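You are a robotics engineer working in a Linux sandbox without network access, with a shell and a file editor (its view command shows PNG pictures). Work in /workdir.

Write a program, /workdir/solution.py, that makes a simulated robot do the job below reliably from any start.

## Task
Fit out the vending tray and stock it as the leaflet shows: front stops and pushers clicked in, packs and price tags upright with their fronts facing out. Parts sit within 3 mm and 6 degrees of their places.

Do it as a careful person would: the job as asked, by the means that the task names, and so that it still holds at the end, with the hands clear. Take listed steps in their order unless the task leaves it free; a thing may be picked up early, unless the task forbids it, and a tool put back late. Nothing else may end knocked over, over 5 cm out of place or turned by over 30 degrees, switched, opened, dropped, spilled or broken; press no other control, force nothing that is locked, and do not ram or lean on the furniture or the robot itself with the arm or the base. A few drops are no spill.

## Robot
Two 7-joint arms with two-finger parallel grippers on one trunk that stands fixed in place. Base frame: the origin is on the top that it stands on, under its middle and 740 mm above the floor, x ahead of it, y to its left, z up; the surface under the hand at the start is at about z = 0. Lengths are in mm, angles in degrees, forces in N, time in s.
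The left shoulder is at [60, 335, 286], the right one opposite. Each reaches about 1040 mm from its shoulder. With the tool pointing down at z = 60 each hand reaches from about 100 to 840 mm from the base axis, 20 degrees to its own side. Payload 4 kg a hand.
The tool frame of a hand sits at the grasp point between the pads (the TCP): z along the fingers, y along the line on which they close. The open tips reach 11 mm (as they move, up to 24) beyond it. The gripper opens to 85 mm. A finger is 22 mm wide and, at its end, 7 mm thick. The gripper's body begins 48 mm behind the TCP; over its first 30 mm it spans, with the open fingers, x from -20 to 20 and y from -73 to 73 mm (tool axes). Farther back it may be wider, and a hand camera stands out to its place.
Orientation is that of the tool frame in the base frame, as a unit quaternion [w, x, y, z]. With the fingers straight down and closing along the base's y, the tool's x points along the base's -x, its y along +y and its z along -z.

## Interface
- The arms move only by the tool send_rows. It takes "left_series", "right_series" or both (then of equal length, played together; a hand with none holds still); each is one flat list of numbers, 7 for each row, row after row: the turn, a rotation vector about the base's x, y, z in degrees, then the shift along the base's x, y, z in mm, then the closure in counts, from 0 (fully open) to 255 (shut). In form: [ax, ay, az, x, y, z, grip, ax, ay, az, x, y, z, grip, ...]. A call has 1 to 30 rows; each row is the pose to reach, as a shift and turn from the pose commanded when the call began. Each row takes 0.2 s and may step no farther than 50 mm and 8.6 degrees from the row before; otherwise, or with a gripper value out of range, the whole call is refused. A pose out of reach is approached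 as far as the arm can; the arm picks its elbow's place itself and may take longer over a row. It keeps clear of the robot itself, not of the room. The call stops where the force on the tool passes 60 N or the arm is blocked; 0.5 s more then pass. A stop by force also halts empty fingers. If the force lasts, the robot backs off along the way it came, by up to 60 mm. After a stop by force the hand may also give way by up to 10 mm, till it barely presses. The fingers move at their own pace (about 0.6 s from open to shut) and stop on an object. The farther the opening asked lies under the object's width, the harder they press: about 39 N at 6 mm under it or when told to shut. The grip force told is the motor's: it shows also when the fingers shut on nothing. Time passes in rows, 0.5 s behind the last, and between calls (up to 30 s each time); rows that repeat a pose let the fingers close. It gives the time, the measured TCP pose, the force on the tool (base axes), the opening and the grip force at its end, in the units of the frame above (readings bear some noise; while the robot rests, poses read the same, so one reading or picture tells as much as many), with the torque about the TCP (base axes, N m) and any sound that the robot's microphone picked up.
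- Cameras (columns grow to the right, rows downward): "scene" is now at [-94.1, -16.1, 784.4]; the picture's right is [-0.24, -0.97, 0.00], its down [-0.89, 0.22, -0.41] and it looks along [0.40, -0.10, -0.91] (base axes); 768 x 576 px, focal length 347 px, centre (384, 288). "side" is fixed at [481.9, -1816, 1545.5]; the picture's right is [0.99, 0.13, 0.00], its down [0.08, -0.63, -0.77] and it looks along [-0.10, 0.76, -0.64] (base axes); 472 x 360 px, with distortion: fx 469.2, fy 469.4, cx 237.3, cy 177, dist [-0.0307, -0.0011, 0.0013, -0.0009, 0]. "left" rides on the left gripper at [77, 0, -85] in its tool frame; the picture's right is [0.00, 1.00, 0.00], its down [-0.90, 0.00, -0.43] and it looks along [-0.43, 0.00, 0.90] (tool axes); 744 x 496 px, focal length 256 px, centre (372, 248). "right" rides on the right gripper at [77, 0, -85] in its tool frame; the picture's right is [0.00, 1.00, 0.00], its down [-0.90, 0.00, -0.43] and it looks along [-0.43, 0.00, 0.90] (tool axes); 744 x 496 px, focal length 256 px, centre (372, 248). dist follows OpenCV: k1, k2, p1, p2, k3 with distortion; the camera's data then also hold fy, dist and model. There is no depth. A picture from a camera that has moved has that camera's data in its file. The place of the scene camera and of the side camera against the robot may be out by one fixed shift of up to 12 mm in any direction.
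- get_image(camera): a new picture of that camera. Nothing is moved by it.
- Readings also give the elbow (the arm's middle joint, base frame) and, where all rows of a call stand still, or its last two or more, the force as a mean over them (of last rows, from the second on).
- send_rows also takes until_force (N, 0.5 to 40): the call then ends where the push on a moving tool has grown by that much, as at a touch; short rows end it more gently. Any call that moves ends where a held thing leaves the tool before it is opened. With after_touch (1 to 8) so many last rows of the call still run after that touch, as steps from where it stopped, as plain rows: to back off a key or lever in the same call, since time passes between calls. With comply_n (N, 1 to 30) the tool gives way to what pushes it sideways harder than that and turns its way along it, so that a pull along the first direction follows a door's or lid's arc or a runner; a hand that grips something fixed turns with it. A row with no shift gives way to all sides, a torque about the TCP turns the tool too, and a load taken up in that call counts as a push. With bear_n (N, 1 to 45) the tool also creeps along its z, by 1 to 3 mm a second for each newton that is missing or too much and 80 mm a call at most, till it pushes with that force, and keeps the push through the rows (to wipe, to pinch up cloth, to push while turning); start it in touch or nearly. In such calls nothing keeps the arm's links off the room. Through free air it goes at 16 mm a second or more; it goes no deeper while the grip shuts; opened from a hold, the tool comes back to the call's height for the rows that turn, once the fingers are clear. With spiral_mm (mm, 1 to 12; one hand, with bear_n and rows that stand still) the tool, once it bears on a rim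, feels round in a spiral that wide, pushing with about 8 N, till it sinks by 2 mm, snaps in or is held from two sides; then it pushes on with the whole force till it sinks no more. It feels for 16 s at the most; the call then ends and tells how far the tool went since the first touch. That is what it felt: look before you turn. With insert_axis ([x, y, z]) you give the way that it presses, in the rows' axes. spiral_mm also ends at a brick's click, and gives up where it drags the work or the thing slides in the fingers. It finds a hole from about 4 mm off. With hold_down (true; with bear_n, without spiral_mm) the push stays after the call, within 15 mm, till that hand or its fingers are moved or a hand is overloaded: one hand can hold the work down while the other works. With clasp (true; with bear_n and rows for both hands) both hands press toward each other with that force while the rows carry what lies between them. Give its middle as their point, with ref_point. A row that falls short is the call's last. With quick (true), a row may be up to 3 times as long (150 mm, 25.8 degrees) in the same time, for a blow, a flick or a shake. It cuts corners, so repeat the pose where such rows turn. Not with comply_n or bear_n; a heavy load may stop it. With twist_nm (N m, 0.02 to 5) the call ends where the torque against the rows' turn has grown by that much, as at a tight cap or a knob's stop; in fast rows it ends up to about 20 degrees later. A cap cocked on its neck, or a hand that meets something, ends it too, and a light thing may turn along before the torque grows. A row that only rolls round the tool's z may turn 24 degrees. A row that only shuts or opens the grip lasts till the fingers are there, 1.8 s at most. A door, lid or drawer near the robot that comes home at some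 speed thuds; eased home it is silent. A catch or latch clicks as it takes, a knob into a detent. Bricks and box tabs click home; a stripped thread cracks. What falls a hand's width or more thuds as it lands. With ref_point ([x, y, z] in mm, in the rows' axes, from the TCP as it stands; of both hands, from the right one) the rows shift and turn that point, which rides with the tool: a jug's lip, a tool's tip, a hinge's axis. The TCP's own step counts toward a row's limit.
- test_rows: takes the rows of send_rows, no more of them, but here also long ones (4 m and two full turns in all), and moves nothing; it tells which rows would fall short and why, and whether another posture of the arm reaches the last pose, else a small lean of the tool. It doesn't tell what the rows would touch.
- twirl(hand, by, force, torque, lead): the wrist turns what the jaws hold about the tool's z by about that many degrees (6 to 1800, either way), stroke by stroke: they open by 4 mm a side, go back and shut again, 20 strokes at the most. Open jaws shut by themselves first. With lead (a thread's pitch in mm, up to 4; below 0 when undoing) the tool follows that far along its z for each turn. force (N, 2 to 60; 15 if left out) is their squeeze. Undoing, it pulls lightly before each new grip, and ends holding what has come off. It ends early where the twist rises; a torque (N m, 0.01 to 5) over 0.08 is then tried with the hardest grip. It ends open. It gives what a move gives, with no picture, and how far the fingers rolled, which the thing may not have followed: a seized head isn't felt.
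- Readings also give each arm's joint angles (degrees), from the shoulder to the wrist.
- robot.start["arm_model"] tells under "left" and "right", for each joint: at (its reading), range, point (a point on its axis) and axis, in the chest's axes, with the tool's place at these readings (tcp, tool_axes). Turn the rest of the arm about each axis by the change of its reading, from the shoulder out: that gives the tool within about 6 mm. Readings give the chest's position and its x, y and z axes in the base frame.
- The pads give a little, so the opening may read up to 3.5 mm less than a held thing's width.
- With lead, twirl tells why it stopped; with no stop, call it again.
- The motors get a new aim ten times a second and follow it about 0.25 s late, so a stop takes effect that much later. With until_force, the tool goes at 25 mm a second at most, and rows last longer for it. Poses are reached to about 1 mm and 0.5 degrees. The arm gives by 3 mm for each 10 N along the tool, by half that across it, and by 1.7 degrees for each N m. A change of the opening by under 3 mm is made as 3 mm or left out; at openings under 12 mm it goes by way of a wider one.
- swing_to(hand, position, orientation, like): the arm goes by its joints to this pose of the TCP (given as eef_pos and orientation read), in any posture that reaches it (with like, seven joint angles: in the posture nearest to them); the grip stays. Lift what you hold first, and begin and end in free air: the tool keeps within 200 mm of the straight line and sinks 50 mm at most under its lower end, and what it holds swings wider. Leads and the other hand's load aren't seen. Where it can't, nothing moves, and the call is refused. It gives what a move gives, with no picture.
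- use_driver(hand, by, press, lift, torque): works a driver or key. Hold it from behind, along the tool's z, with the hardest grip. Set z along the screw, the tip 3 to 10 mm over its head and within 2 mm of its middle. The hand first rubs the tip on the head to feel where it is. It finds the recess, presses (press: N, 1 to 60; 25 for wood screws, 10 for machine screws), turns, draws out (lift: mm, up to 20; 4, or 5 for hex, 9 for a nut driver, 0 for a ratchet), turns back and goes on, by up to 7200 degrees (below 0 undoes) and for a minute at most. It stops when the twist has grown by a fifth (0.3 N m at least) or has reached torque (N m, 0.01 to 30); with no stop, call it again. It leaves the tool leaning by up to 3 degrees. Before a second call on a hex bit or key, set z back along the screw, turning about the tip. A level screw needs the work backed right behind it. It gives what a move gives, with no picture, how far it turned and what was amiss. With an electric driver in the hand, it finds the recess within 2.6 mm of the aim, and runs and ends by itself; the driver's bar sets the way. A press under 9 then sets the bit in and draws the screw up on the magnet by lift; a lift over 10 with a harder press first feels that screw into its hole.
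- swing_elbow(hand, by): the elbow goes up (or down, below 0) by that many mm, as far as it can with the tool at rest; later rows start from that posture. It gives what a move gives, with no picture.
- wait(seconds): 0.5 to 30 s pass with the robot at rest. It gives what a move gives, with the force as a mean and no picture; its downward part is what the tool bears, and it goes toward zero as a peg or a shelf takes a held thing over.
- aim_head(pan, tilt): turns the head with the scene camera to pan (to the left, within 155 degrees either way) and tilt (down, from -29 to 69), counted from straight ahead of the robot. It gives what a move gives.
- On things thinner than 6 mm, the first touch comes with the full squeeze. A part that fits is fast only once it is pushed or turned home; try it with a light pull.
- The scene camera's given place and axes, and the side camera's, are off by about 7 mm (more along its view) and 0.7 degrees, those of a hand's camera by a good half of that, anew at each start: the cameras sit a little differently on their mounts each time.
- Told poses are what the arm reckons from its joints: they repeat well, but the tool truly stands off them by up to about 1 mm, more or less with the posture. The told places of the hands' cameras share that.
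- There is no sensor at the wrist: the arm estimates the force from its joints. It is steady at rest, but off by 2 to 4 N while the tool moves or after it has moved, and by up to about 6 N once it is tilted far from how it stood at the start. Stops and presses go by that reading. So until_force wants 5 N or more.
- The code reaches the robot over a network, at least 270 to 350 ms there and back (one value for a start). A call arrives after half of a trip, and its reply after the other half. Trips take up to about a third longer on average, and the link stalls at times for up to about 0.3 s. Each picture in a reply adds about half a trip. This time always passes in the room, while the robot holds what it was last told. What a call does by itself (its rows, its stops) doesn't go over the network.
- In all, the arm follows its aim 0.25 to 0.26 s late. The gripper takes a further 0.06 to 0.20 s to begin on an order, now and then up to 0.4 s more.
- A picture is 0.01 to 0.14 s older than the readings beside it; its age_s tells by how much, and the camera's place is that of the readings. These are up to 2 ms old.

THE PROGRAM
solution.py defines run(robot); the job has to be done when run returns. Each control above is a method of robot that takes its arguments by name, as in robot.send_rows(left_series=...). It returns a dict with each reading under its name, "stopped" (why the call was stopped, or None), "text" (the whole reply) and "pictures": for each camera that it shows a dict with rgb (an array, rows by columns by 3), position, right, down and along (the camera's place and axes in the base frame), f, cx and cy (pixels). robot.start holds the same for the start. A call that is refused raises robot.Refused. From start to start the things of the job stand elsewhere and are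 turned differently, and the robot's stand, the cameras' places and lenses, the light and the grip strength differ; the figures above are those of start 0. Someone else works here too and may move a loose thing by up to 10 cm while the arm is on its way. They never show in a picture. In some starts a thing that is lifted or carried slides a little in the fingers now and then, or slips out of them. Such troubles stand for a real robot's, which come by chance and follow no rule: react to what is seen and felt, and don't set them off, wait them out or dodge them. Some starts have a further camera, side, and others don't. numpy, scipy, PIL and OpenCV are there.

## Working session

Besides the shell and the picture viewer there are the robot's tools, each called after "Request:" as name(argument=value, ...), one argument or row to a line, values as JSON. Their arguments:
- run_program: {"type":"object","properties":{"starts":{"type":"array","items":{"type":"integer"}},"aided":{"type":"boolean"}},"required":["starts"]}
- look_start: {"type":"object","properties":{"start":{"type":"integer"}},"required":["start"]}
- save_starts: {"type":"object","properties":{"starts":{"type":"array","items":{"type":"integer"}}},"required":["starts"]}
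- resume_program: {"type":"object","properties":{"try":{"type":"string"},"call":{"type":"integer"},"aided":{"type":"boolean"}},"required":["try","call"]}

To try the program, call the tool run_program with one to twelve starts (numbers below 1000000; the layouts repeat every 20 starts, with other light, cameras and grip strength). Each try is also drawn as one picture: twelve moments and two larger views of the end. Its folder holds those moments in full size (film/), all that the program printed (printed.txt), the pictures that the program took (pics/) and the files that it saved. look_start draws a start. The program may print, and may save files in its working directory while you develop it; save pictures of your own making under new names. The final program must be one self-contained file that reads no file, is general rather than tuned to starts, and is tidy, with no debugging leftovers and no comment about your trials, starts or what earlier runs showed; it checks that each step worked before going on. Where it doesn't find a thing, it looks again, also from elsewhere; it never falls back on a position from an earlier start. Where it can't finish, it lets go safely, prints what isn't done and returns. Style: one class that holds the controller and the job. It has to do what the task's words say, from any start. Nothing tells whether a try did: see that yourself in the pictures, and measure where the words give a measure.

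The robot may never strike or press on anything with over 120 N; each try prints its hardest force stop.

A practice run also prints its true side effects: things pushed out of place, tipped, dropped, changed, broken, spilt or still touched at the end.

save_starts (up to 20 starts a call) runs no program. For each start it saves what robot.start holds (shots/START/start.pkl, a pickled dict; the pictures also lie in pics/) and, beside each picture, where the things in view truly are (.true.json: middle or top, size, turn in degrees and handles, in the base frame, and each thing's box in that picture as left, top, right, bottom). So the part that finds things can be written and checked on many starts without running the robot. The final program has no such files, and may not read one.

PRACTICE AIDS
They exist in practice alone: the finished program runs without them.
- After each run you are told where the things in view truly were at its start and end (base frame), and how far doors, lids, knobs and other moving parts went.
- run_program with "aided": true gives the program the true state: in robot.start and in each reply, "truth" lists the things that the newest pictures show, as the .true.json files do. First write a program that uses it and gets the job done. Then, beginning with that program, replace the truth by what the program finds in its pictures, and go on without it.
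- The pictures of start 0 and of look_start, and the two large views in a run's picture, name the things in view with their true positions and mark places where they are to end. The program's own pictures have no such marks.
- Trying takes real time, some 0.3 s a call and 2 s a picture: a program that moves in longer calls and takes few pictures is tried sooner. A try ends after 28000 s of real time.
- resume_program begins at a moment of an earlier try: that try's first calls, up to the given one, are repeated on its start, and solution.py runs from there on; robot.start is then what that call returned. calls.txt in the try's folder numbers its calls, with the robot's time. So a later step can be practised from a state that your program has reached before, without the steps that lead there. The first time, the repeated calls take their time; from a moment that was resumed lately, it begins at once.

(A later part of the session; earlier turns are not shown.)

```bash
cd /workdir && cat src/d_parts.py
```

```text
# ---------------------------------------------------------------- finding the parts

ON_TOP = np.array([20, 20, 0.3, 0.2, 0.2, 20])
LEANING = np.array([20, 20, 3, 8, 2, 20])
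IN_SLOT = np.array([2, 2, 0.3, 0.5, 0.5, 2])
IN_LANE = np.array([6, 6, 0.3, 0.5, 0.5, 3])
ASKEW = np.array([6, 6, 6, 12, 12, 8])
NUDGED = [shift(x, y) for x, y in ((2.5, 0), (-2.5, 0), (0, 2.5), (0, -2.5))]
ON_A_RAIL = [shift(x, 0, 7) @ turn("y", -5 * np.sign(x)) for x in (-30, -18, -7, 7, 18, 30)]
SURE, LIKELY = 0.66, 0.52


def colour_map(view, colour):
    """How much each pixel has this colour, from 0 to 1; white means brighter than what lies round."""
    if colour not in view.maps:
        hue, saturation, _ = np.moveaxis(cv2.cvtColor(view.rgb, cv2.COLOR_RGB2HSV), -1, 0)
        if colour == "white":
            coarse = np.where(view.blind | (saturation > 0.3), 0.9, np.maximum(view.light, 0.9))[::12, ::12]
            span = int(np.clip(5500 / view.camera[2, 3], 9, 33))
            level = cv2.GaussianBlur(percentile_filter(coarse, 60, span).astype(np.float32), (0, 0), 2)
            level = cv2.resize(level, view.light.shape[::-1])
            step = np.clip(0.9 * (view.ceiling - level), 0.04, 0.32 * level)
            value = ramp((view.light - level) / step, 0.3, 1.0) * ramp(saturation, 0.32, 0.22)
        else:
            middle, width, least, most = HUES[colour]
            value = (ramp(np.abs(wrap(hue - middle)), 1.3 * width, 0.8 * width)
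                     * ramp(saturation, least - 0.05, least + 0.05) * ramp(saturation, most + 0.05, most - 0.05)
                     * ramp(view.light, 0.08, 0.16))
        view.maps[colour] = value.astype(np.float32)
    return view.maps[colour]


def outlines(part, pose):
    """Convex corner sets that cover the part, and those that show its colour."""
    whole = [apply(pose, piece.points) for piece in part.shape.pieces]
    if part.colour != "white":
        return whole, whole
    return whole, [apply(pose, face) for piece in part.shape.pieces
                   for face, plane in zip(piece.faces, piece.planes) if plane[:3] @ pose[2, :3] > 0.8]


def painted(size, outlines_2d):
    image = np.zeros(size, np.uint8)
    for outline in outlines_2d:
        fill(image, outline)
    return image


def part_mask(view, part):
    return painted(view.light.shape, [project(view, p) for p in outlines(part, part.pose)[0]])


def part_boxes(parts):
    return np.concatenate([NO_BOXES] + [placed(part.pose, part.shape.boxes) for part in parts])


def part_edges(view, part, pose, reach, boxes):
    """The part's edges that this view should show: points, pixels found, normals, and how clear."""
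    local, pieces = part.shape.edges[:, :3], part.shape.pieces
    origin = apply(inverse(pose), view.camera[:3, 3])
    depth = np.linalg.norm(local - origin, axis=1)
    points, tangents = apply(pose, local), part.shape.edges[:, 3:] @ pose[:3, :3].T
    pixels, normals, along = image_normals(view, points, tangents)
    beside = normals @ view.camera[:3, :2].T @ pose[:3, :3] * (0.7 * depth / view.focal)[:, None]
    rays = unit(np.concatenate([local - beside, local + beside, local]) - origin)
    far, faces = (np.array(np.split(values, 3)) for values in piece_hits(origin, rays, pieces))
    ups = np.where(np.isfinite(far[:2]), faces[:2] @ pose[2, :3], -2.0)
    keep = far[2] > depth - 0.7
    if part.colour == "white":
        keep &= ups.max(0) > 0.6
    keep[keep] = ~unseen(view, points[keep], pixels[keep], normals[keep], np.concatenate([view.screens, boxes]))
    normals = normals * np.where(ups[0] < ups[1], -1, 1)[:, None]
    broadside = np.linalg.norm(np.cross(tangents, unit(points - view.camera[:3, 3])), axis=1)[keep]
    pixels, normals, along, ups = pixels[keep], normals[keep], along[keep], ups[:, keep, None]
    offsets, rgb = profiles(view.rgb, pixels, normals, along, reach + 2)
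    slope = np.gradient(np.sqrt(rgb), axis=1)
    light = slope.mean(2)
    if part.colour == "white":
        strength = np.where((ups.max(0) > 0.8) & (ups.min(0) < 0.6), -light, np.abs(light))
    else:
        share = profiles(colour_map(view, part.colour), pixels, normals, along, reach + 2)[1]
        inner, outer = np.roll(share, 3, 1), np.roll(share, -3, 1)
        tint = np.linalg.norm(slope - light[..., None], axis=2)
        crease = np.abs(np.gradient(np.sqrt(np.ptp(rgb, axis=2)), axis=1)) * ramp(np.minimum(inner, outer), 0, 0.5)
        strength = np.where(ups.min(0) < -1, np.hypot(light, 2 * tint) * ramp(inner - outer, 0, 0.4),
                            crease if part.prints else np.abs(light) * ramp(np.maximum(inner, outer), 0.2, 0.6))
        if part.shape in PACKS and abs(pose[2, 2]) > 0.9:  # the plain top is brighter than the sides and the seams
            top = np.maximum(-light * ramp(inner, 0.2, 0.6), strength * (ups.min(0) < -1))
            strength = np.where(ups.max(0) > 0.8, top, strength)
    offset, strength = strongest_edge(strength[:, 4:-4], offsets[4:-4], reach)
    worth = broadside * np.where((ups.min(0)[:, 0] < -1) | (ups.max(0)[:, 0] > 0.8), 1.0, 0.5)
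    return local[keep], pixels + offset[:, None] * normals, normals, ramp(strength, 0.005, 0.016), worth


def fit_part(views, part, pose, spread, frame, boxes, reaches):
    """Fits the part's edges; spread says how far each of six moves may go, in the axes of frame.

    Each view may be a little off against the others. Gives the pose, the pose as each view has it,
    and the share of the edges that were met.
    """
    rest = inverse(frame) @ pose
    slack = [0.004 * np.linalg.norm(view.camera[:3, 3] - pose[:3, 3]) * (len(views) > 1) + 1e-3 for view in views]
    stiffness = 4 / np.r_[spread, np.repeat(slack, 2)] ** 2
    move = np.zeros(len(stiffness))

    def poses(m):
        common = frame @ small_move(m) @ rest
        return [shift(*view.camera[:3, :2] @ own) @ common for view, own in zip(views, m[6:].reshape(-1, 2))]

    def errors(m):
        return np.concatenate([misfit(*entry) for entry in zip(views, poses(m), found)])

    for reach in reaches:
        found = [part_edges(view, part, own, reach, boxes) for view, own in zip(views, poses(move))]
        clear, worth = (np.concatenate([edges[k] for edges in found]) for k in (3, 4))
        error = errors(move)
        slopes = np.stack([errors(move + step) - error for step in 0.01 * np.eye(len(move))], 1) / 0.01
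        for _ in range(4):
            weighed = slopes.T * clear * worth / (1 + (error / (0.3 * reach)) ** 2)
            step = np.linalg.solve(weighed @ slopes + np.diag(stiffness), weighed @ error + stiffness * move)
            move, error = move - step, error - slopes @ step
    met = np.sum(worth * clear * np.exp(-0.5 * (error / 0.8) ** 2)) / (worth.sum() + 4)
    return frame @ small_move(move) @ rest, poses(move), met


def heading(pose, shape):
    """Direction of the longest side that does not stand up."""
    return direction(pose[:, np.argmax(shape.size * np.linalg.norm(pose[:2, :3], axis=0))])


def printed(part, points, normals):
    """For surface points of a part: 0 in its own colour, 1 on a printed panel, 0.5 on lettering."""
    found = np.zeros(len(points))
    across, down = np.abs(2 * points[:, 1] / part.shape.size[1]), 1 - points[:, 2] / part.shape.size[2]
    faces = normals[:, 0] < -0.9, normals[:, 0] > 0.9, np.abs(normals[:, 1]) > 0.9
    for face, panels in zip(faces, part.prints):
        for kind, middle, wide, high in panels:
            u, v = across / wide, np.abs(down - middle) / high
            found[face & ((np.hypot(u, v) if kind == "oval" else np.maximum(u, v)) < 1)] = 1 - 0.5 * (kind == "text")
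    return found


def agreement(coloured, prints):
    """How well the colour shown at some points goes with each of these prints."""
    return np.where(prints == 0.5, 0.75, np.abs(coloured - prints)).mean(1)


def support(view, part, pose, others, boxes):
    """How well the colour fills the part's outline and ends there, for each way round it may be."""
    nothing = Record(scores=np.zeros(len(part.shape.alike)), share=0.0, pixels=0)
    whole, lit = ([project(view, p) for p in sets] for sets in outlines(part, pose))
    low = np.floor(np.vstack(whole).min(0)).astype(int) - 7
    size = np.ceil(np.vstack(whole).max(0)).astype(int) + 8 - low
    if size.max() > 1200 or not lit:
        return nothing
    body, inner = (painted(size[::-1], [p - low for p in sets]) for sets in (whole, lit))
    rim = cv2.dilate(body, np.ones((11, 11), np.uint8)) > cv2.dilate(body, np.ones((3, 3), np.uint8))
    rows, columns = np.nonzero(rim | (inner > 0))
    some = np.linspace(0, len(rows) - 1, min(len(rows), 2500)).astype(int)
    pixels, within = np.c_[columns, rows][some] + low, inner[rows, columns][some] > 0
    seen = in_frame(view, pixels, 0)
    pixels[~seen] = 0
    origin = view.camera[:3, 3]
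    rays = unit(np.c_[(pixels - view.centre) / view.focal, np.ones(len(pixels))] @ view.camera[:3, :3].T)
    start = apply(inverse(pose), origin)
    depth, normals = piece_hits(start, rays @ pose[:3, :3], part.shape.pieces)
    met = np.isfinite(depth)
    depth[~met] = np.linalg.norm(start - part.shape.middle)
    seen &= box_hits(origin, rays, np.concatenate([grown(view.screens, 1), boxes])) > depth - 2
    for other in others:
        if np.linalg.norm(other.pose[:2, 3] - pose[:2, 3]) < 220:
            limit = np.where(within | (other.colour != part.colour), depth, np.inf)
            seen &= ~(piece_hits(apply(inverse(other.pose), origin), rays @ other.pose[:3, :3],
                                 other.shape.pieces)[0] < limit)
    values, own = colour_map(view, part.colour)[pixels[:, 1], pixels[:, 0]], seen & within & met
    if own.sum() < 12:
        return nothing
    spill = values[seen & ~within].sum() / max(1, (seen & ~within).sum())
    points = start + depth[own, None] * (rays[own] @ pose[:3, :3])
    prints = np.array([printed(part, apply(flip, points), normals[own] @ flip[:3, :3].T) for flip in part.shape.alike])
    scores = agreement(values[own], prints)
    if part.prints:  # which way round the print is shows in shade too, where the colour is pale
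        hue, saturation, _ = cv2.cvtColor(view.rgb[None, pixels[own, 1], pixels[own, 0]], cv2.COLOR_RGB2HSV)[0].T
        middle, width, _, _ = HUES[part.colour]
        reading = agreement(ramp(np.abs(wrap(hue - middle)) / width, 2.0, 1.1) * ramp(saturation, 0.16, 0.3), prints)
        scores = scores.max() + reading - reading.max()
    return Record(scores=scores - spill, share=own.sum() / (within & met).sum(),
                  pixels=own.sum() * len(rows) / len(some))


def hole_marks(view, part, pose, boxes):
    """For each hole that this view should show: from -1 where there is none to 1 where it is plain."""
    eye, marks = view.camera[:3, 3], []
    origin = apply(inverse(pose), eye)
    for hole in part.shape.holes:
        ray, depth = unit(hole - origin)[None], np.linalg.norm(hole - origin)
        pixels = project(view, apply(pose, [hole, *hole + 4.5 * CIRCLE]))
        first = min(piece_hits(origin, ray, part.shape.pieces)[0][0], box_hits(eye, ray @ pose[:3, :3].T, boxes)[0])
        if abs(ray[0, 2]) > 0.4 and first > depth - 0.7 and in_frame(view, pixels).all():
            light = read(view.light, pixels[None])[0]
            marks.append(2 * ramp(abs(np.log(light[0] / np.median(light[1:]))), 0.0, 0.35) - 1)
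    return marks


def resting(part, pose, boxes):
    """The nearest pose in which the part rests level on the table or on a low top."""
    middle = apply(pose, part.shape.middle)
    tops = boxes[:, 2, 3] + boxes[:, 3, 2]
    under = (tops < PLATE + 1) & (box_distance(middle * (1, 1, 0) + Z, boxes) < 0)
    ups = [(rest @ flip)[2, :3] for rest in part.shape.rests for flip in part.shape.alike]
    up = max(ups, key=lambda up: up @ pose[2, :3])
    lean = Rotation.align_vectors([Z], [pose[:3, :3] @ up])[0].as_rotvec(degrees=True)
    level = shift(*middle) @ small_move(np.r_[0, 0, 0, lean]) @ shift(*-middle) @ pose
    return raised(level, tops[under].max(initial=0) - apply(level, part.shape.points)[:, 2].min())


def rate(views, part, pose, spread, others, boxes, reaches):
    """The part fitted from this pose on: its pose, merit, and lead over the other ways round."""
    frame = shift(*pose[:2, 3]) @ turn("z", heading(pose, part.shape))
    things = np.concatenate([boxes, part_boxes(others)])
    pose, own, edges = fit_part(views, part, pose, spread, frame, things, reaches)
    seen = [support(view, part, there, others, boxes) for view, there in zip(views, own)]
    marks = [mark for view, there in zip(views, own)
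             for mark in hole_marks(view, part, there, np.concatenate([view.screens, things]))]
    weights = np.array([np.sqrt(one.pixels) * one.share for one in seen]) + 1e-9
    scores, share = np.average([one.scores for one in seen], 0, weights), max(one.share for one in seen)
    scores += [0.02 * ((pose @ flip)[2, 2] - abs(pose[2, 2])) for flip in part.shape.alike]
    merit = (scores.max() + edges) / 2 + 0.1 * sum(marks) / max(len(marks), 2)
    return Record(pose=pose @ part.shape.alike[np.argmax(scores)], share=share, merit=merit * ramp(share, -0.1, 0.25),
                  lead=np.diff(np.sort(np.r_[-1, scores]))[-1] * weights.sum())


def best_views(views, part, pose, most=3):
    """The nearest of the views that have the place in sight."""
    points = apply(pose, (part.shape.points + part.shape.middle) / 2)

    def in_sight(view):
        lines = points - view.camera[:3, 3]
        free = box_hits(view.camera[:3, 3], unit(lines), view.screens) > np.linalg.norm(lines, axis=1)
        return np.mean(free & in_frame(view, project(view, points), 0)) > 0.4

    return sorted(filter(in_sight, views), key=lambda view: np.linalg.norm(view.camera[:3, 3] - pose[:3, 3]))[:most]


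def tipped(part, pose):
    """The pose as it is, and tipped every way about the part's middle."""
    frame = shift(*apply(pose, part.shape.middle)) @ turn("z", heading(pose, part.shape))
    tips = np.concatenate([[np.eye(4)]] + [turn(axis, (-45, -30, -15, 15, 30, 45)) for axis in "xy"])
    return frame @ tips @ inverse(frame) @ pose


def propped(part, pose, eye, props):
    """Poses that look much like this one from the eye, with the part lying on or against the props."""
    ray = unit(eye - apply(pose, part.shape.middle))
    slides = np.array([shift(*way * ray) for way in np.arange(-12.0, 110.0, 2.0)])
    for start in tipped(part, pose):
        own = placed(slides @ start, part.shape.boxes)
        gaps = clearance(own, props, 6.0)
        free = np.minimum(gaps, corners(own)[..., 2].min((1, 2))) > -1.5
        yield from slides[1:][free[1:] & ~free[:-1] & (gaps[1:] < 5)] @ start


def fit_propped(views, part, fits, others, boxes):
    """These fits of a fallen part, and more with it lying on other things.

    Those that float or sink into something lose merit, but an upright plate may stand in a slot."""
    props = np.concatenate([boxes, part_boxes(others)])
    starts = [pose for fit in fits for pose in propped(part, fit.pose, views[0].camera[:3, 3], props)]
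    more = [rate(views, part, pose, ASKEW, others, boxes, (7, 5, 3, 1.5)) for pose in starts]
    for k, fit in enumerate(fits + more):
        own = placed(fit.pose, part.shape.boxes)
        gap, lowest = clearance(own, props), corners(own)[..., 2].min()
        slotted = part.shape.plate and abs(fit.pose[2, 2]) > 0.85
        amiss = max(min(gap, lowest), -gap * (not slotted), -lowest)
        fit.merit -= 0.03 * (k >= len(fits)) + 0.2 * ramp(amiss, 2.5, 8)
    return fits + more


def fit_crossed(views, part, pose, others, boxes):
    """The best fit to views from different sides: the first shows the part at pose, the rest where it was thought."""
    middles = np.array([apply(seen, part.shape.middle) for seen in [pose] + [part.pose] * len(views[1:])])
    rays = unit(middles - [view.camera[:3, 3] for view in views])
    across = np.eye(3) - rays[:, :, None] * rays[:, None]
    crossing = np.linalg.solve(across.sum(0), np.einsum("kij,kj->i", across, middles))
    starts = [start for seen, middle in zip((pose, part.pose), middles)
              for start in tipped(part, shift(*crossing - middle) @ seen)]
    best = max((rate(views, part, start, ASKEW, others, boxes, (7, 5, 3, 1.5)) for start in [part.pose] + starts),
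               key=lambda fit: fit.merit)
    level = rate(views, part, resting(part, best.pose, boxes), ON_TOP, others, boxes, (4, 2.5, 1.5))
    return level if level.merit > best.merit - 0.03 else best


def judge(views, part, poses, others, boxes):
    """The best fit from any of these poses: level unless the pictures clearly show a lean."""
    views = best_views(views, part, poses[0]) or views[:1]

    def level(pose):
        return rate(views, part, resting(part, pose, boxes), ON_TOP, others, boxes, (6, 3, 1.5))

    trials = [level(pose) for pose in poses]
    first, best = trials[0], max(trials, key=lambda trial: trial.merit + 0.03 * (trial is trials[0]))
    if best.merit < (0.1 if part.fallen else 0.3):
        return best
    if part.shape is DIVIDER:
        slides = np.outer(np.arange(6, 13 if best.merit > 0.75 else 55, 6), (-1, 1)).ravel()
        best = max([best] + [level(best.pose @ shift(x)) for x in slides], key=lambda trial: trial.merit)
    starts = [best.pose]
    if first.merit > 0.3 and difference(part.shape, first.pose, best.pose)[1] > 15:
        starts.append(first.pose)
    fits = [best] + [rate(views, part, pose, LEANING, others, boxes, (5, 4, 2.5, 1.5)) for pose in starts]
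    for fit in fits[1:]:
        fit.merit -= 0.07
    if part.fallen:
        fits = fit_propped(views, part, fits + [trial for trial in trials if trial is not best], others, boxes)
    return max(fits, key=lambda fit: fit.merit)


def seat_fit(views, part, seat, others, boxes):
    """The fit of a part that should be in this seat: square in it unless the pictures clearly differ."""
    def best(offsets, spread, reaches):
        fits = [rate(views, part, seat @ offset, spread, others, boxes, reaches) for offset in [np.eye(4), *offsets]]
        return max(fits, key=lambda fit: fit.merit + 0.02 * (fit is fits[0]))

    square = best(NUDGED, IN_LANE, (4, 2.5, 1.5)) if part.shape in PACKS else best([], IN_SLOT, (4, 2.5, 1.5))
    askew = best(ON_A_RAIL if part.shape is DIVIDER else [], ASKEW, (9, 6, 3, 1.5))
    riding = part.shape is DIVIDER and difference(DIVIDER, askew.pose, seat)[0] > 4.5
    return askew if askew.merit > square.merit + (0.0 if riding else 0.1) else square


def matches(view, part, image, seed, turns):
    """Resting poses whose outlines match the colour round a place on the table, with their scores."""
    shape, eye, found = part.shape, view.camera[:3, 3], []
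    step = 1.5 if shape.size.max() < 60 else 2.0
    for rest in shape.rests:
        height = apply(rest, shape.middle)[2] * (2 if part.colour == "white" else 1)
        scale = (eye[2] - height) / eye[2]
        trials = shift(*eye[:2] + (seed - eye[:2]) * scale) @ turn("z", turns) @ rest
        shadows = [[[(eye[:2] + (p[:, :2] - eye[:2]) * eye[2] / (eye[2] - p[:, 2:]) - seed)[:, ::-1] / step
                     for p in sets] for sets in outlines(part, pose)] for pose in trials]
        half = min(int(max(np.abs(np.vstack(whole)).max() for whole, _ in shadows)) + 5, 150)
        slack = int((0.2 * shape.size.max() + 8) / step)
        patch = rectify(view, image, level_grid(seed, (half + slack + 0.5) * step, step, 0))
        for pose, sets in zip(trials, shadows):
            body, inner = (painted((2 * half + 1,) * 2, [p + half for p in s]) for s in sets)
            rim = cv2.dilate(body, np.ones((7, 7), np.uint8)) - body
            pattern = (inner / (inner.sum() + 1) - 0.8 * rim / (rim.sum() + 1)).astype(np.float32)
            over_seed = np.pad(cv2.dilate(inner, np.ones((7, 7), np.uint8)), slack)[
                half:half + 2 * slack + 1, half:half + 2 * slack + 1][::-1, ::-1]
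            _, score, _, (column, row) = cv2.minMaxLoc(cv2.matchTemplate(patch, pattern, cv2.TM_CCORR) * over_seed)
            found.append((score, shift(*(np.array([row, column]) - slack) * step * scale) @ pose))
    return found


def guesses(view, part, boxes):
    """Places where this view may show a part of this kind: (score, pose), best first."""
    key = part.shape.name, part.colour
    if key in view.maps:
        return view.maps[key]
    image = colour_map(view, part.colour) * ~(view.blind | box_mask(view, boxes[boxes[:, 2, 3] > 60]))
    if part.prints:
        image = cv2.morphologyEx(image, cv2.MORPH_CLOSE, np.ones((9, 9), np.uint8))
    grid = level_grid(back_project(view, view.centre - (0, 100), 0), min(view.camera[2, 3] + 60, 750), 3.0, 0)
    flat = (rectify(view, image, grid) * on_table(apply(inverse(view.bench), grid))).astype(np.float32)
    long = part.shape.size.max() > 150
    mass = cv2.GaussianBlur(flat, (0, 0), 1.5 if long else 3.0) - cv2.GaussianBlur(flat, (0, 0), 15)
    slope = sum(k * s for k, s in zip((1, 1j), np.gradient(cv2.GaussianBlur(flat, (0, 0), 1.0)))) ** 2
    found = []
    for _ in range(40 if long else 8):
        _, most, _, (column, row) = cv2.minMaxLoc(mass)
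        if most < 0.12:
            break
        turns, spent = np.arange(0.0, 180.0 if len(part.shape.alike) > 1 else 360.0, 12), ((12, 12), 0.0)
        if long:
            across = np.angle(slope[max(row - 9, 0):row + 10, max(column - 9, 0):column + 10].sum(), True) / 2
            turns, spent = across + np.array([87.5, 90, 92.5, 270]), ((18, 5), -float(across))
        cv2.ellipse(mass, (column, row), *spent, 0, 360, 0, -1)
        found += sorted(matches(view, part, image, grid[row, column, :2], turns), key=lambda entry: -entry[0])[:30]
    kept = view.maps[key] = []
    for score, pose in sorted(found, key=lambda entry: -entry[0]):
        if score > 0.25 and not any(
                gap < 12 and angle < 30
                for gap, angle in (difference(part.shape, pose, other) for _, other in kept)):
            kept.append((score, pose))
    return kept


def difference(shape, a, b):
    """Distance and angle between two poses of a shape, whatever its symmetry."""
    cosine = max(np.sum(a[:3, :3] * (b @ flip)[:3, :3]) - 1 for flip in shape.alike) / 2
    return np.linalg.norm(apply(a - b, shape.middle)), np.degrees(np.arccos(np.clip(cosine, -1, 1)))


def sought(views, part, others, boxes, hints=(), tries=8):
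    """Searches the views for a part of this kind that the other parts do not account for."""
    taken = np.concatenate([grown(part_boxes(others), 3), grown(boxes[boxes[:, 2, 3] > 60], 5)])
    twins = grown(part_boxes([other for other in others if other.colour == part.colour]), 4)
    left = [(9.0, apply(pose, part.shape.middle), pose) for pose in hints]
    for view in views:
        for score, pose in guesses(view, part, boxes):
            middle = apply(pose, part.shape.middle)
            sight = middle + (0, 0, (middle[2] - 2) * (part.colour == "white")) - view.camera[:3, 3]
            if np.isinf(box_hits(view.camera[:3, 3], unit(sight[None]), twins)):
                left.append((score - np.linalg.norm(sight) / 2500, middle, pose))
    left = [(middle, pose) for _, middle, pose in sorted(left, key=lambda entry: -entry[0])
            if box_distance(middle, taken).min(initial=1) > 0]
    best, tries = Record(merit=0.0), tries + len(hints)
    while left and tries and best.merit < SURE + 0.12 * part.fallen:
        near = [np.linalg.norm(middle - left[0][0]) < 15 for middle, _ in left]
        poses = []
        for (_, pose), close in zip(left, near):
            if close and len(poses) < 6 and all(difference(part.shape, pose, p)[1] > 15 for p in poses):
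                poses.append(pose)
        left, tries = [entry for entry, close in zip(left, near) if not close], tries - 1
        found = judge(views, part, poses, others, boxes)
        if found.merit > best.merit and clearance(placed(found.pose, grown(part.shape.boxes, -1.9)),
                                                  part_boxes(others)) > -1:
            best = found
    return best


def on_table(points):
    return (np.abs(points[..., 0] - 30) < 425) & (np.abs(points[..., 1]) < 650)


def find_leaflet(view, bench):
    """Best match of the leaflet's three rows of three drawings: (score, pose of its foot)."""
    step, best = 4.0, (-1.0, None)
    u, w = np.meshgrid(np.arange(-300.0, 301.0, step), np.arange(0.0, 298.0, step))
    column, row = np.abs((u + 66.5) % 133 - 66.5), np.abs((w - 6.5) % 87 - 43.5)
    drawn = 0.6 * ((column < 45) & (row < 25) & (w < 265)) + 0.4 * ((column < 52) & (row < 33) & (w < 90) & (u < 66))
    pattern = cv2.GaussianBlur(np.where(np.abs(u) < 210, 1 - drawn, 0.65).astype(np.float32), (0, 0), 1.5)
    u, w = np.meshgrid(np.arange(-500.0, 501.0, step), w[:, 0])
    light = cv2.GaussianBlur(view.light, (0, 0), 1.2)
    for x, yaw in itertools.product(np.arange(130.0, 330.0, 6.0), np.arange(-20.0, 21.0, 2.0)):
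        foot = bench @ shift(x) @ turn("z", yaw)
        plane = rectify(view, light, apply(foot @ turn("y", 30), np.stack([0 * u, u, w], -1)))
        _, score, _, (place, _) = cv2.minMaxLoc(cv2.matchTemplate(plane, pattern, cv2.TM_CCOEFF_NORMED))
        if score > best[0]:
            best = score, foot @ shift(y=u[0, place] + 300)
    return best
```

```bash
cd /workdir && cat src/e_plan.py
```

```text
# ---------------------------------------------------------------- grasps and routes

def grasps_of(shape, *pinches):
    """Tool poses in the part's frame. A pinch gives the closing axis, the span that it closes on,
    the areas where the pads may bear, how deep they go, and the step from one grasp to the next."""
    rows = []
    for axis, span, areas, depths, step in pinches:
        closing, (u, v), width = np.eye(3)[axis], np.delete(np.eye(3), axis, 0), span[1] - span[0]
        cloud = np.array([a * u + b * v for us, vs in areas for a in np.arange(us[0] + 0.5, us[1])
                          for b in np.arange(vs[0] + 0.5, vs[1])]) + np.mean(span) * closing
        for angle in np.radians(np.arange(0, 360, 15)):
            approach = np.cos(angle) * u + np.sin(angle) * v
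            across = np.cross(closing, approach)
            along, side = cloud @ approach, cloud @ across
            count = int(np.ptp(side) / 2 / step)
            for offset, depth in itertools.product(side.mean() + step * np.arange(-count, count + 1), depths):
                band = np.abs(side - offset) < 11
                tip = along[band].min() - 0.5 + depth
                met = band & (along < tip)
                for way in (1, -1) if met.sum() >= 48 else ():
                    pose = shift(*np.mean(span) * closing + offset * across + (tip - tip_reach(width)) * approach)
                    pose[:3, :3] = np.c_[way * across, way * closing, approach]
                    rows.append((pose, width, met.sum(), cloud[met].mean(0), depth))
    pose, width, area, contact, depth = map(np.array, zip(*rows))
    free = hand_clearance(pose, width + 1.5, shape.boxes) > 0.3
    return Record(pose=pose[free], width=width[free], area=area[free], contact=contact[free], depth=depth[free])


def hand_clearance(tools, gaps, boxes, enough=10.0):
    """Clearance of the hand at each of these poses and openings."""
    found = np.zeros(len(tools))
    for gap in np.unique(gaps):
        found[gaps == gap] = clearance(placed(tools[gaps == gap], gripper_boxes(gap)), boxes, enough)
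    return found


def pack_grasps(shape):
    x, y, z = ((-size / 2, size / 2) for size in shape.size)
    z = (0, shape.size[2])
    return grasps_of(shape, (1, y, [(x, z)], (23, 16), 7), (0, x, [(y, z)], (23,), 9))


DIVIDER.grasps = grasps_of(DIVIDER, (1, (-2, 2), [((-69.5, 69.5), (0, 40))], (18,), 6),
                           (2, (0, 40), [((-75, 75), (-2, 2))], (3.6,), 3))
STOP.grasps = grasps_of(STOP, (0, (4, 7), [((-25, 25), (6, 30))], (13,), 4),
                        (1, (-25, 25), [((-7, 7), (0, 6)), ((4, 7), (6, 30))], (9, 11.5, 16), 4))
PUSHER.grasps = grasps_of(PUSHER, (0, (-12.5, -8.5), [((-20, 20), (6, 50))], (15,), 4),
                          (1, (-20, 20), [((-12, 12), (0, 6)), ((-12.5, -8.5), (6, 50))], (14, 22), 5))
TAG.grasps = grasps_of(TAG, (0, (-2, 2), [((-21, 21), (0, 32))], (13,), 4),
                       (1, (-21, 21), [((-2, 2), (0, 32))], (3.6,), 4),
                       (2, (0, 32), [((-2, 2), (-21, 21))], (3.6,), 4))
SMALL_PACK.grasps, LARGE_PACK.grasps = pack_grasps(SMALL_PACK), pack_grasps(LARGE_PACK)


def arm_boxes(hand, elbow, wrist):
    return np.array([limb(SHOULDERS[hand], elbow, 48), limb(elbow, wrist, 45)])


def lean_of(tools):
    return np.degrees(np.arccos(np.clip(-tools[..., 2, 2], -1, 1)))


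def reach_cost(hand, tools):
    """How awkward each tool pose is for this arm; infinite where it is out of reach.

    A straight wrist and an upper arm that leans back are shunned, as the arm may turn over there."""
    joints, elbow, wrist = arm_postures(SHOULDERS[hand], SIDE[hand], tools[..., None, :, :], SWIVELS)
    cost = np.where(elbow[..., 2] > 200, strain(joints, SWIVELS), np.inf).min(-1)
    outward, upper_arm = (wrist - SHOULDERS[hand])[..., 0, :2], (elbow - SHOULDERS[hand])[..., 0, :2]
    forward = np.degrees(np.arcsin(np.sum(upper_arm * unit(outward), -1) / UPPER_ARM))
    from_mast = np.linalg.norm(wrist[..., 0, :2] - (-40, 0), axis=-1)
    from_other = np.linalg.norm((tools[..., :3, 3] - 100 * tools[..., :3, 2] - SHOULDERS[OTHER[hand]])[..., :2], axis=-1)
    usable = ((np.linalg.norm(outward, axis=-1) > 150) & (forward > -2) & (from_mast > 150) & (from_other > 125)
              & (np.abs(joints[..., 0, 6]) < 168))
    cost += 3 * ramp(from_other, 200, 125)
    cost += ramp(from_mast, 230, 150) + 2 * ramp(joints[..., 5].min(-1), 24, 8) + 3 * ramp(forward, 16, -2) ** 2
    return np.where(usable, cost, np.inf)


def tightness(gaps, least, ample):
    """Cost of a clearance: none where it is ample, infinite below the least."""
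    return np.where(gaps > least, 2.5 * ramp(gaps, ample, least) ** 2, np.inf)


def grasp_costs(hand, part, pose, boxes, rise, extras):
    """Cost of each of the part's grasps with the part at this pose and the hand going up or down over it,
    shut or open, and the opening to use."""
    grasps = part.shape.grasps
    tools = pose @ grasps.pose
    cost, opening = np.full(len(tools), np.inf), grasps.width + extras[0]
    low = boxes[:, 2, 3] + boxes[:, 3, 2] < PLATE + 1
    ledges, own = boxes[low & (boxes[:, 2, 3] > 0)], placed(pose, part.shape.boxes)

    def room(gaps):
        return np.min([hand_clearance(raised(tools[which], height), gaps, boxes[~low])
                       for height in (0, 18, 36, rise)], 0)

    which = np.nonzero(lean_of(tools) < 62)[0]
    base = (reach_cost(hand, tools[which]) + reach_cost(hand, raised(tools[which], rise))) / 2
    fine = np.isfinite(base)
    fine[fine] = hand_clearance(tools[which[fine]], grasps.width[which[fine]], boxes[low]) > 0.1
    which, base = which[fine], base[fine] + (lean_of(tools[which[fine]]) / 45) ** 2
    shut = room(grasps.width[which])
    for k, extra in enumerate(extras):
        gaps = np.minimum(grasps.width[which] + extra, 85)
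        trial = base + 0.4 * k + tightness(np.minimum(shut, room(gaps)), 0.8, 6)
        trial += tightness(hand_clearance(tools[which], gaps, ledges), 0.1, 3)
        trial[hand_clearance(tools[which], gaps, own) < 1] = np.inf
        better = trial < cost[which]
        cost[which[better]], opening[which[better]] = trial[better], gaps[better]
    return cost, opening


def hold_costs(part):
    """How poorly each grasp holds the part."""
    grasps = part.shape.grasps
    lever = np.linalg.norm(np.cross(grasps.contact - part.shape.middle, grasps.pose[:, :3, 1]), axis=1)
    return 1.5 * ramp(grasps.area, 300, 40) + 0.5 * lever / part.shape.size.max()


def seating_costs(part):
    """How poorly each grasp serves to set the part in its place while the hand camera watches it."""
    grasps = part.shape.grasps
    along = np.argmax(part.shape.size[:2])
    cost = (grasps.contact[:, along] / (0.15 * part.shape.size[along])) ** 2 + (lean_of(grasps.pose) / 25) ** 2
    if part.shape is DIVIDER:
        cost[np.abs(81.5 - grasps.contact[:, 0] * np.sign(grasps.pose[:, 0, 0]) - 72) > 22] = np.inf
    thin = np.abs(grasps.pose[:, 1 - along, 1]) > 0.9
    if part.shape in PACKS:
        return cost + 4.0 * thin + (grasps.contact[:, 0] / 3) ** 2 + (lean_of(grasps.pose) / 15) ** 2
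    return cost + 4.0 * ~thin


def hands_apart(first, first_width, seconds, second_widths):
    """Least gap between two hands on one part, as the second comes open and the first leaves open."""
    shut, loose = placed(first, gripper_boxes(first_width)), gripper_boxes(min(first_width + 12, 85))
    leaving = np.concatenate([placed(first @ shift(z=-back), loose) for back in (0, 25, 50)])
    coming = [hand_clearance(seconds @ shift(z=-back), np.minimum(second_widths + 16, 85), shut, 15.0)
              for back in (0, 25, 50)]
    return np.min(coming + [hand_clearance(seconds, second_widths, leaving, 15.0)], 0)


def meeting_place(giver, first, second, spots, boxes):
    """Where to hold a part out so that both hands reach their grasps of it: (cost, its pose)."""
    down = unit(first[:3, 2] + second[:3, 2] + 1e-3 * first[:3, 0])
    across = -SIDE[giver] * unit(first[:3, 2] - second[:3, 2] + 1e-3 * first[:3, 0])
    level = np.eye(4)
    level[:3, :3] = Rotation.align_vectors([-Z, Y], [down, across])[0].as_matrix()
    level = level @ shift(*-(first[:3, 3] + second[:3, 3]) / 2)
    turns = np.array(list(itertools.product((0, -25, 25, -50, 50), (0, -20, 20), (0, -25, 25))))
    poses = np.concatenate([shift(*spot) @ turn("z", turns[:, 0]) @ turn("x", turns[:, 1])
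                            @ turn("y", turns[:, 2]) @ level for spot in spots])
    cost = np.repeat(0.15 * np.arange(len(spots)), len(turns))
    for hand, grasp in ((giver, first), (OTHER[giver], second)):
        for back in (0, 60):
            cost += 0.5 * reach_cost(hand, poses @ grasp @ shift(z=-back))
        cost += (lean_of(poses @ grasp) / 90) ** 2
    for k in np.argsort(cost)[:12]:
        hands = placed(poses[k] @ np.array([first, second]), gripper_boxes(60))
        if np.isfinite(cost[k]) and clearance(hands, boxes).min() > 25:
            return cost[k], poses[k]
    return np.inf, None


def sweep(hand, start, goal, roll, bulge):
    """Tool poses from start to goal, with the wrist going straight (bulge 0) or round the shoulder (1),
    and the last joint, now at roll, turning evenly."""
    shoulder, share = SHOULDERS[hand], np.linspace(0, 1, 33)[:, None]
    a, b = (pose[:3, 3] - HAND_LENGTH * pose[:3, 2] - shoulder for pose in (start, goal))
    wrist = a + share * (b - a)
    arc = np.exp(np.log(a[0] + 1j * a[1]) * (1 - share) + np.log(b[0] + 1j * b[1]) * share)
    wrist[:, :2] += bulge * (np.c_[arc.real, arc.imag] - wrist[:, :2])
    tilt = Rotation.align_vectors([goal[:3, 2]], [start[:3, 2]])[0].as_rotvec()
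    poses = np.tile(np.eye(4), (len(share), 1, 1))
    poses[:, :3, :3] = Rotation.from_rotvec(share * tilt).as_matrix() @ start[:3, :3]
    poses[:, :3, 3] = shoulder + wrist + HAND_LENGTH * poses[:, :3, 2]
    rolls = arm_postures(shoulder, SIDE[hand], np.concatenate([poses, [goal]]), SWIVELS[0])[0][:, 6]
    along = np.unwrap(rolls[:-1], period=360)
    along += 360 * np.round((roll - along[0]) / 360)
    return poses @ turn("z", SIDE[hand] * (along[0] + share[:, 0] * (rolls[-1] - along[0]) - along))


def drawn_in(hand, poses):
    """Tool poses moved level toward the shoulder where they would stretch the arm too far."""
    line = poses[:, :3, 3] - HAND_LENGTH * poses[:, :3, 2] - SHOULDERS[hand]
    excess = np.linalg.norm(line[:, :2], axis=1) - np.sqrt(np.maximum(STRETCH ** 2 - line[:, 2] ** 2, 0))
    poses = poses.copy()
    poses[:, :2, 3] -= unit(line[:, :2]) * np.maximum(excess, 0)[:, None]
    return poses


def routes(hand, start, goal, roll, load, boxes, lowest):
    """Rows for low ways from start to goal, up, across and down, on which hand and load stay clear, best first.
    Only the boxes that are close at either end may be passed closely."""
    ends = np.array([clearance(placed(np.array([start, goal]), load), box[None], 6.0) for box in boxes])
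    if ends[:, 1].min() < -1:
        return
    boxes, ways = grown(boxes, ends.min(1, keepdims=True) - 6), []
    for bulge in (0, 0.4, 0.7, 1):
        across, best = sweep(hand, start, goal, roll, bulge), (np.inf, [])
        for level in np.unique(np.maximum((0, 40, 65, 95, 130, 180, 280), lowest)):
            if level / 100 > best[0]:
                break
            poses = across.copy()
            poses[:, 2, 3] += np.maximum(level - corners(placed(poses, load))[..., 2].min((1, 2)), 0)
            poses = drawn_in(hand, poses)
            legs = [start, poses[0]], poses, [poses[-1], goal]
            upright = [between(*leg, share) for leg in legs[::2] for share in np.linspace(0, 1, 6)]
            awkward = reach_cost(hand, poses[2:-2])
            cost = (level / 100 + tightness(clearance(placed(poses, load), boxes).min(), 4.5, 20)
                    + 0.2 * np.minimum(awkward, 5).max() + 0.7 * np.isinf(awkward).sum())
            if cost < best[0] and clearance(placed(np.array(upright), load), boxes).min() > 4.5:
                best = cost, legs
        ways += [best] if best[1] else []
    for _, legs in sorted(ways, key=lambda way: way[0]):
        rows = []
        for leg in legs:
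            if max(apart(leg[0], leg[-1])) > 0.5:
                rows += rows[-1:] + in_steps(leg, 42.0, 8.0)
        yield rows


def in_steps(poses, length, angle):
    """A path resampled so that no step is longer or turns more than this."""
    effort = np.cumsum([0] + [max(np.divide(apart(a, b), (length, angle))) + 1e-6
                              for a, b in zip(poses, poses[1:])])
    marks = np.interp(np.linspace(0, effort[-1], int(effort[-1]) + 2)[1:], effort, np.arange(len(poses)))
    return [between(poses[k], poses[k + 1], mark - k)
            for mark, k in zip(marks, np.minimum(marks.astype(int), len(poses) - 2))]
```

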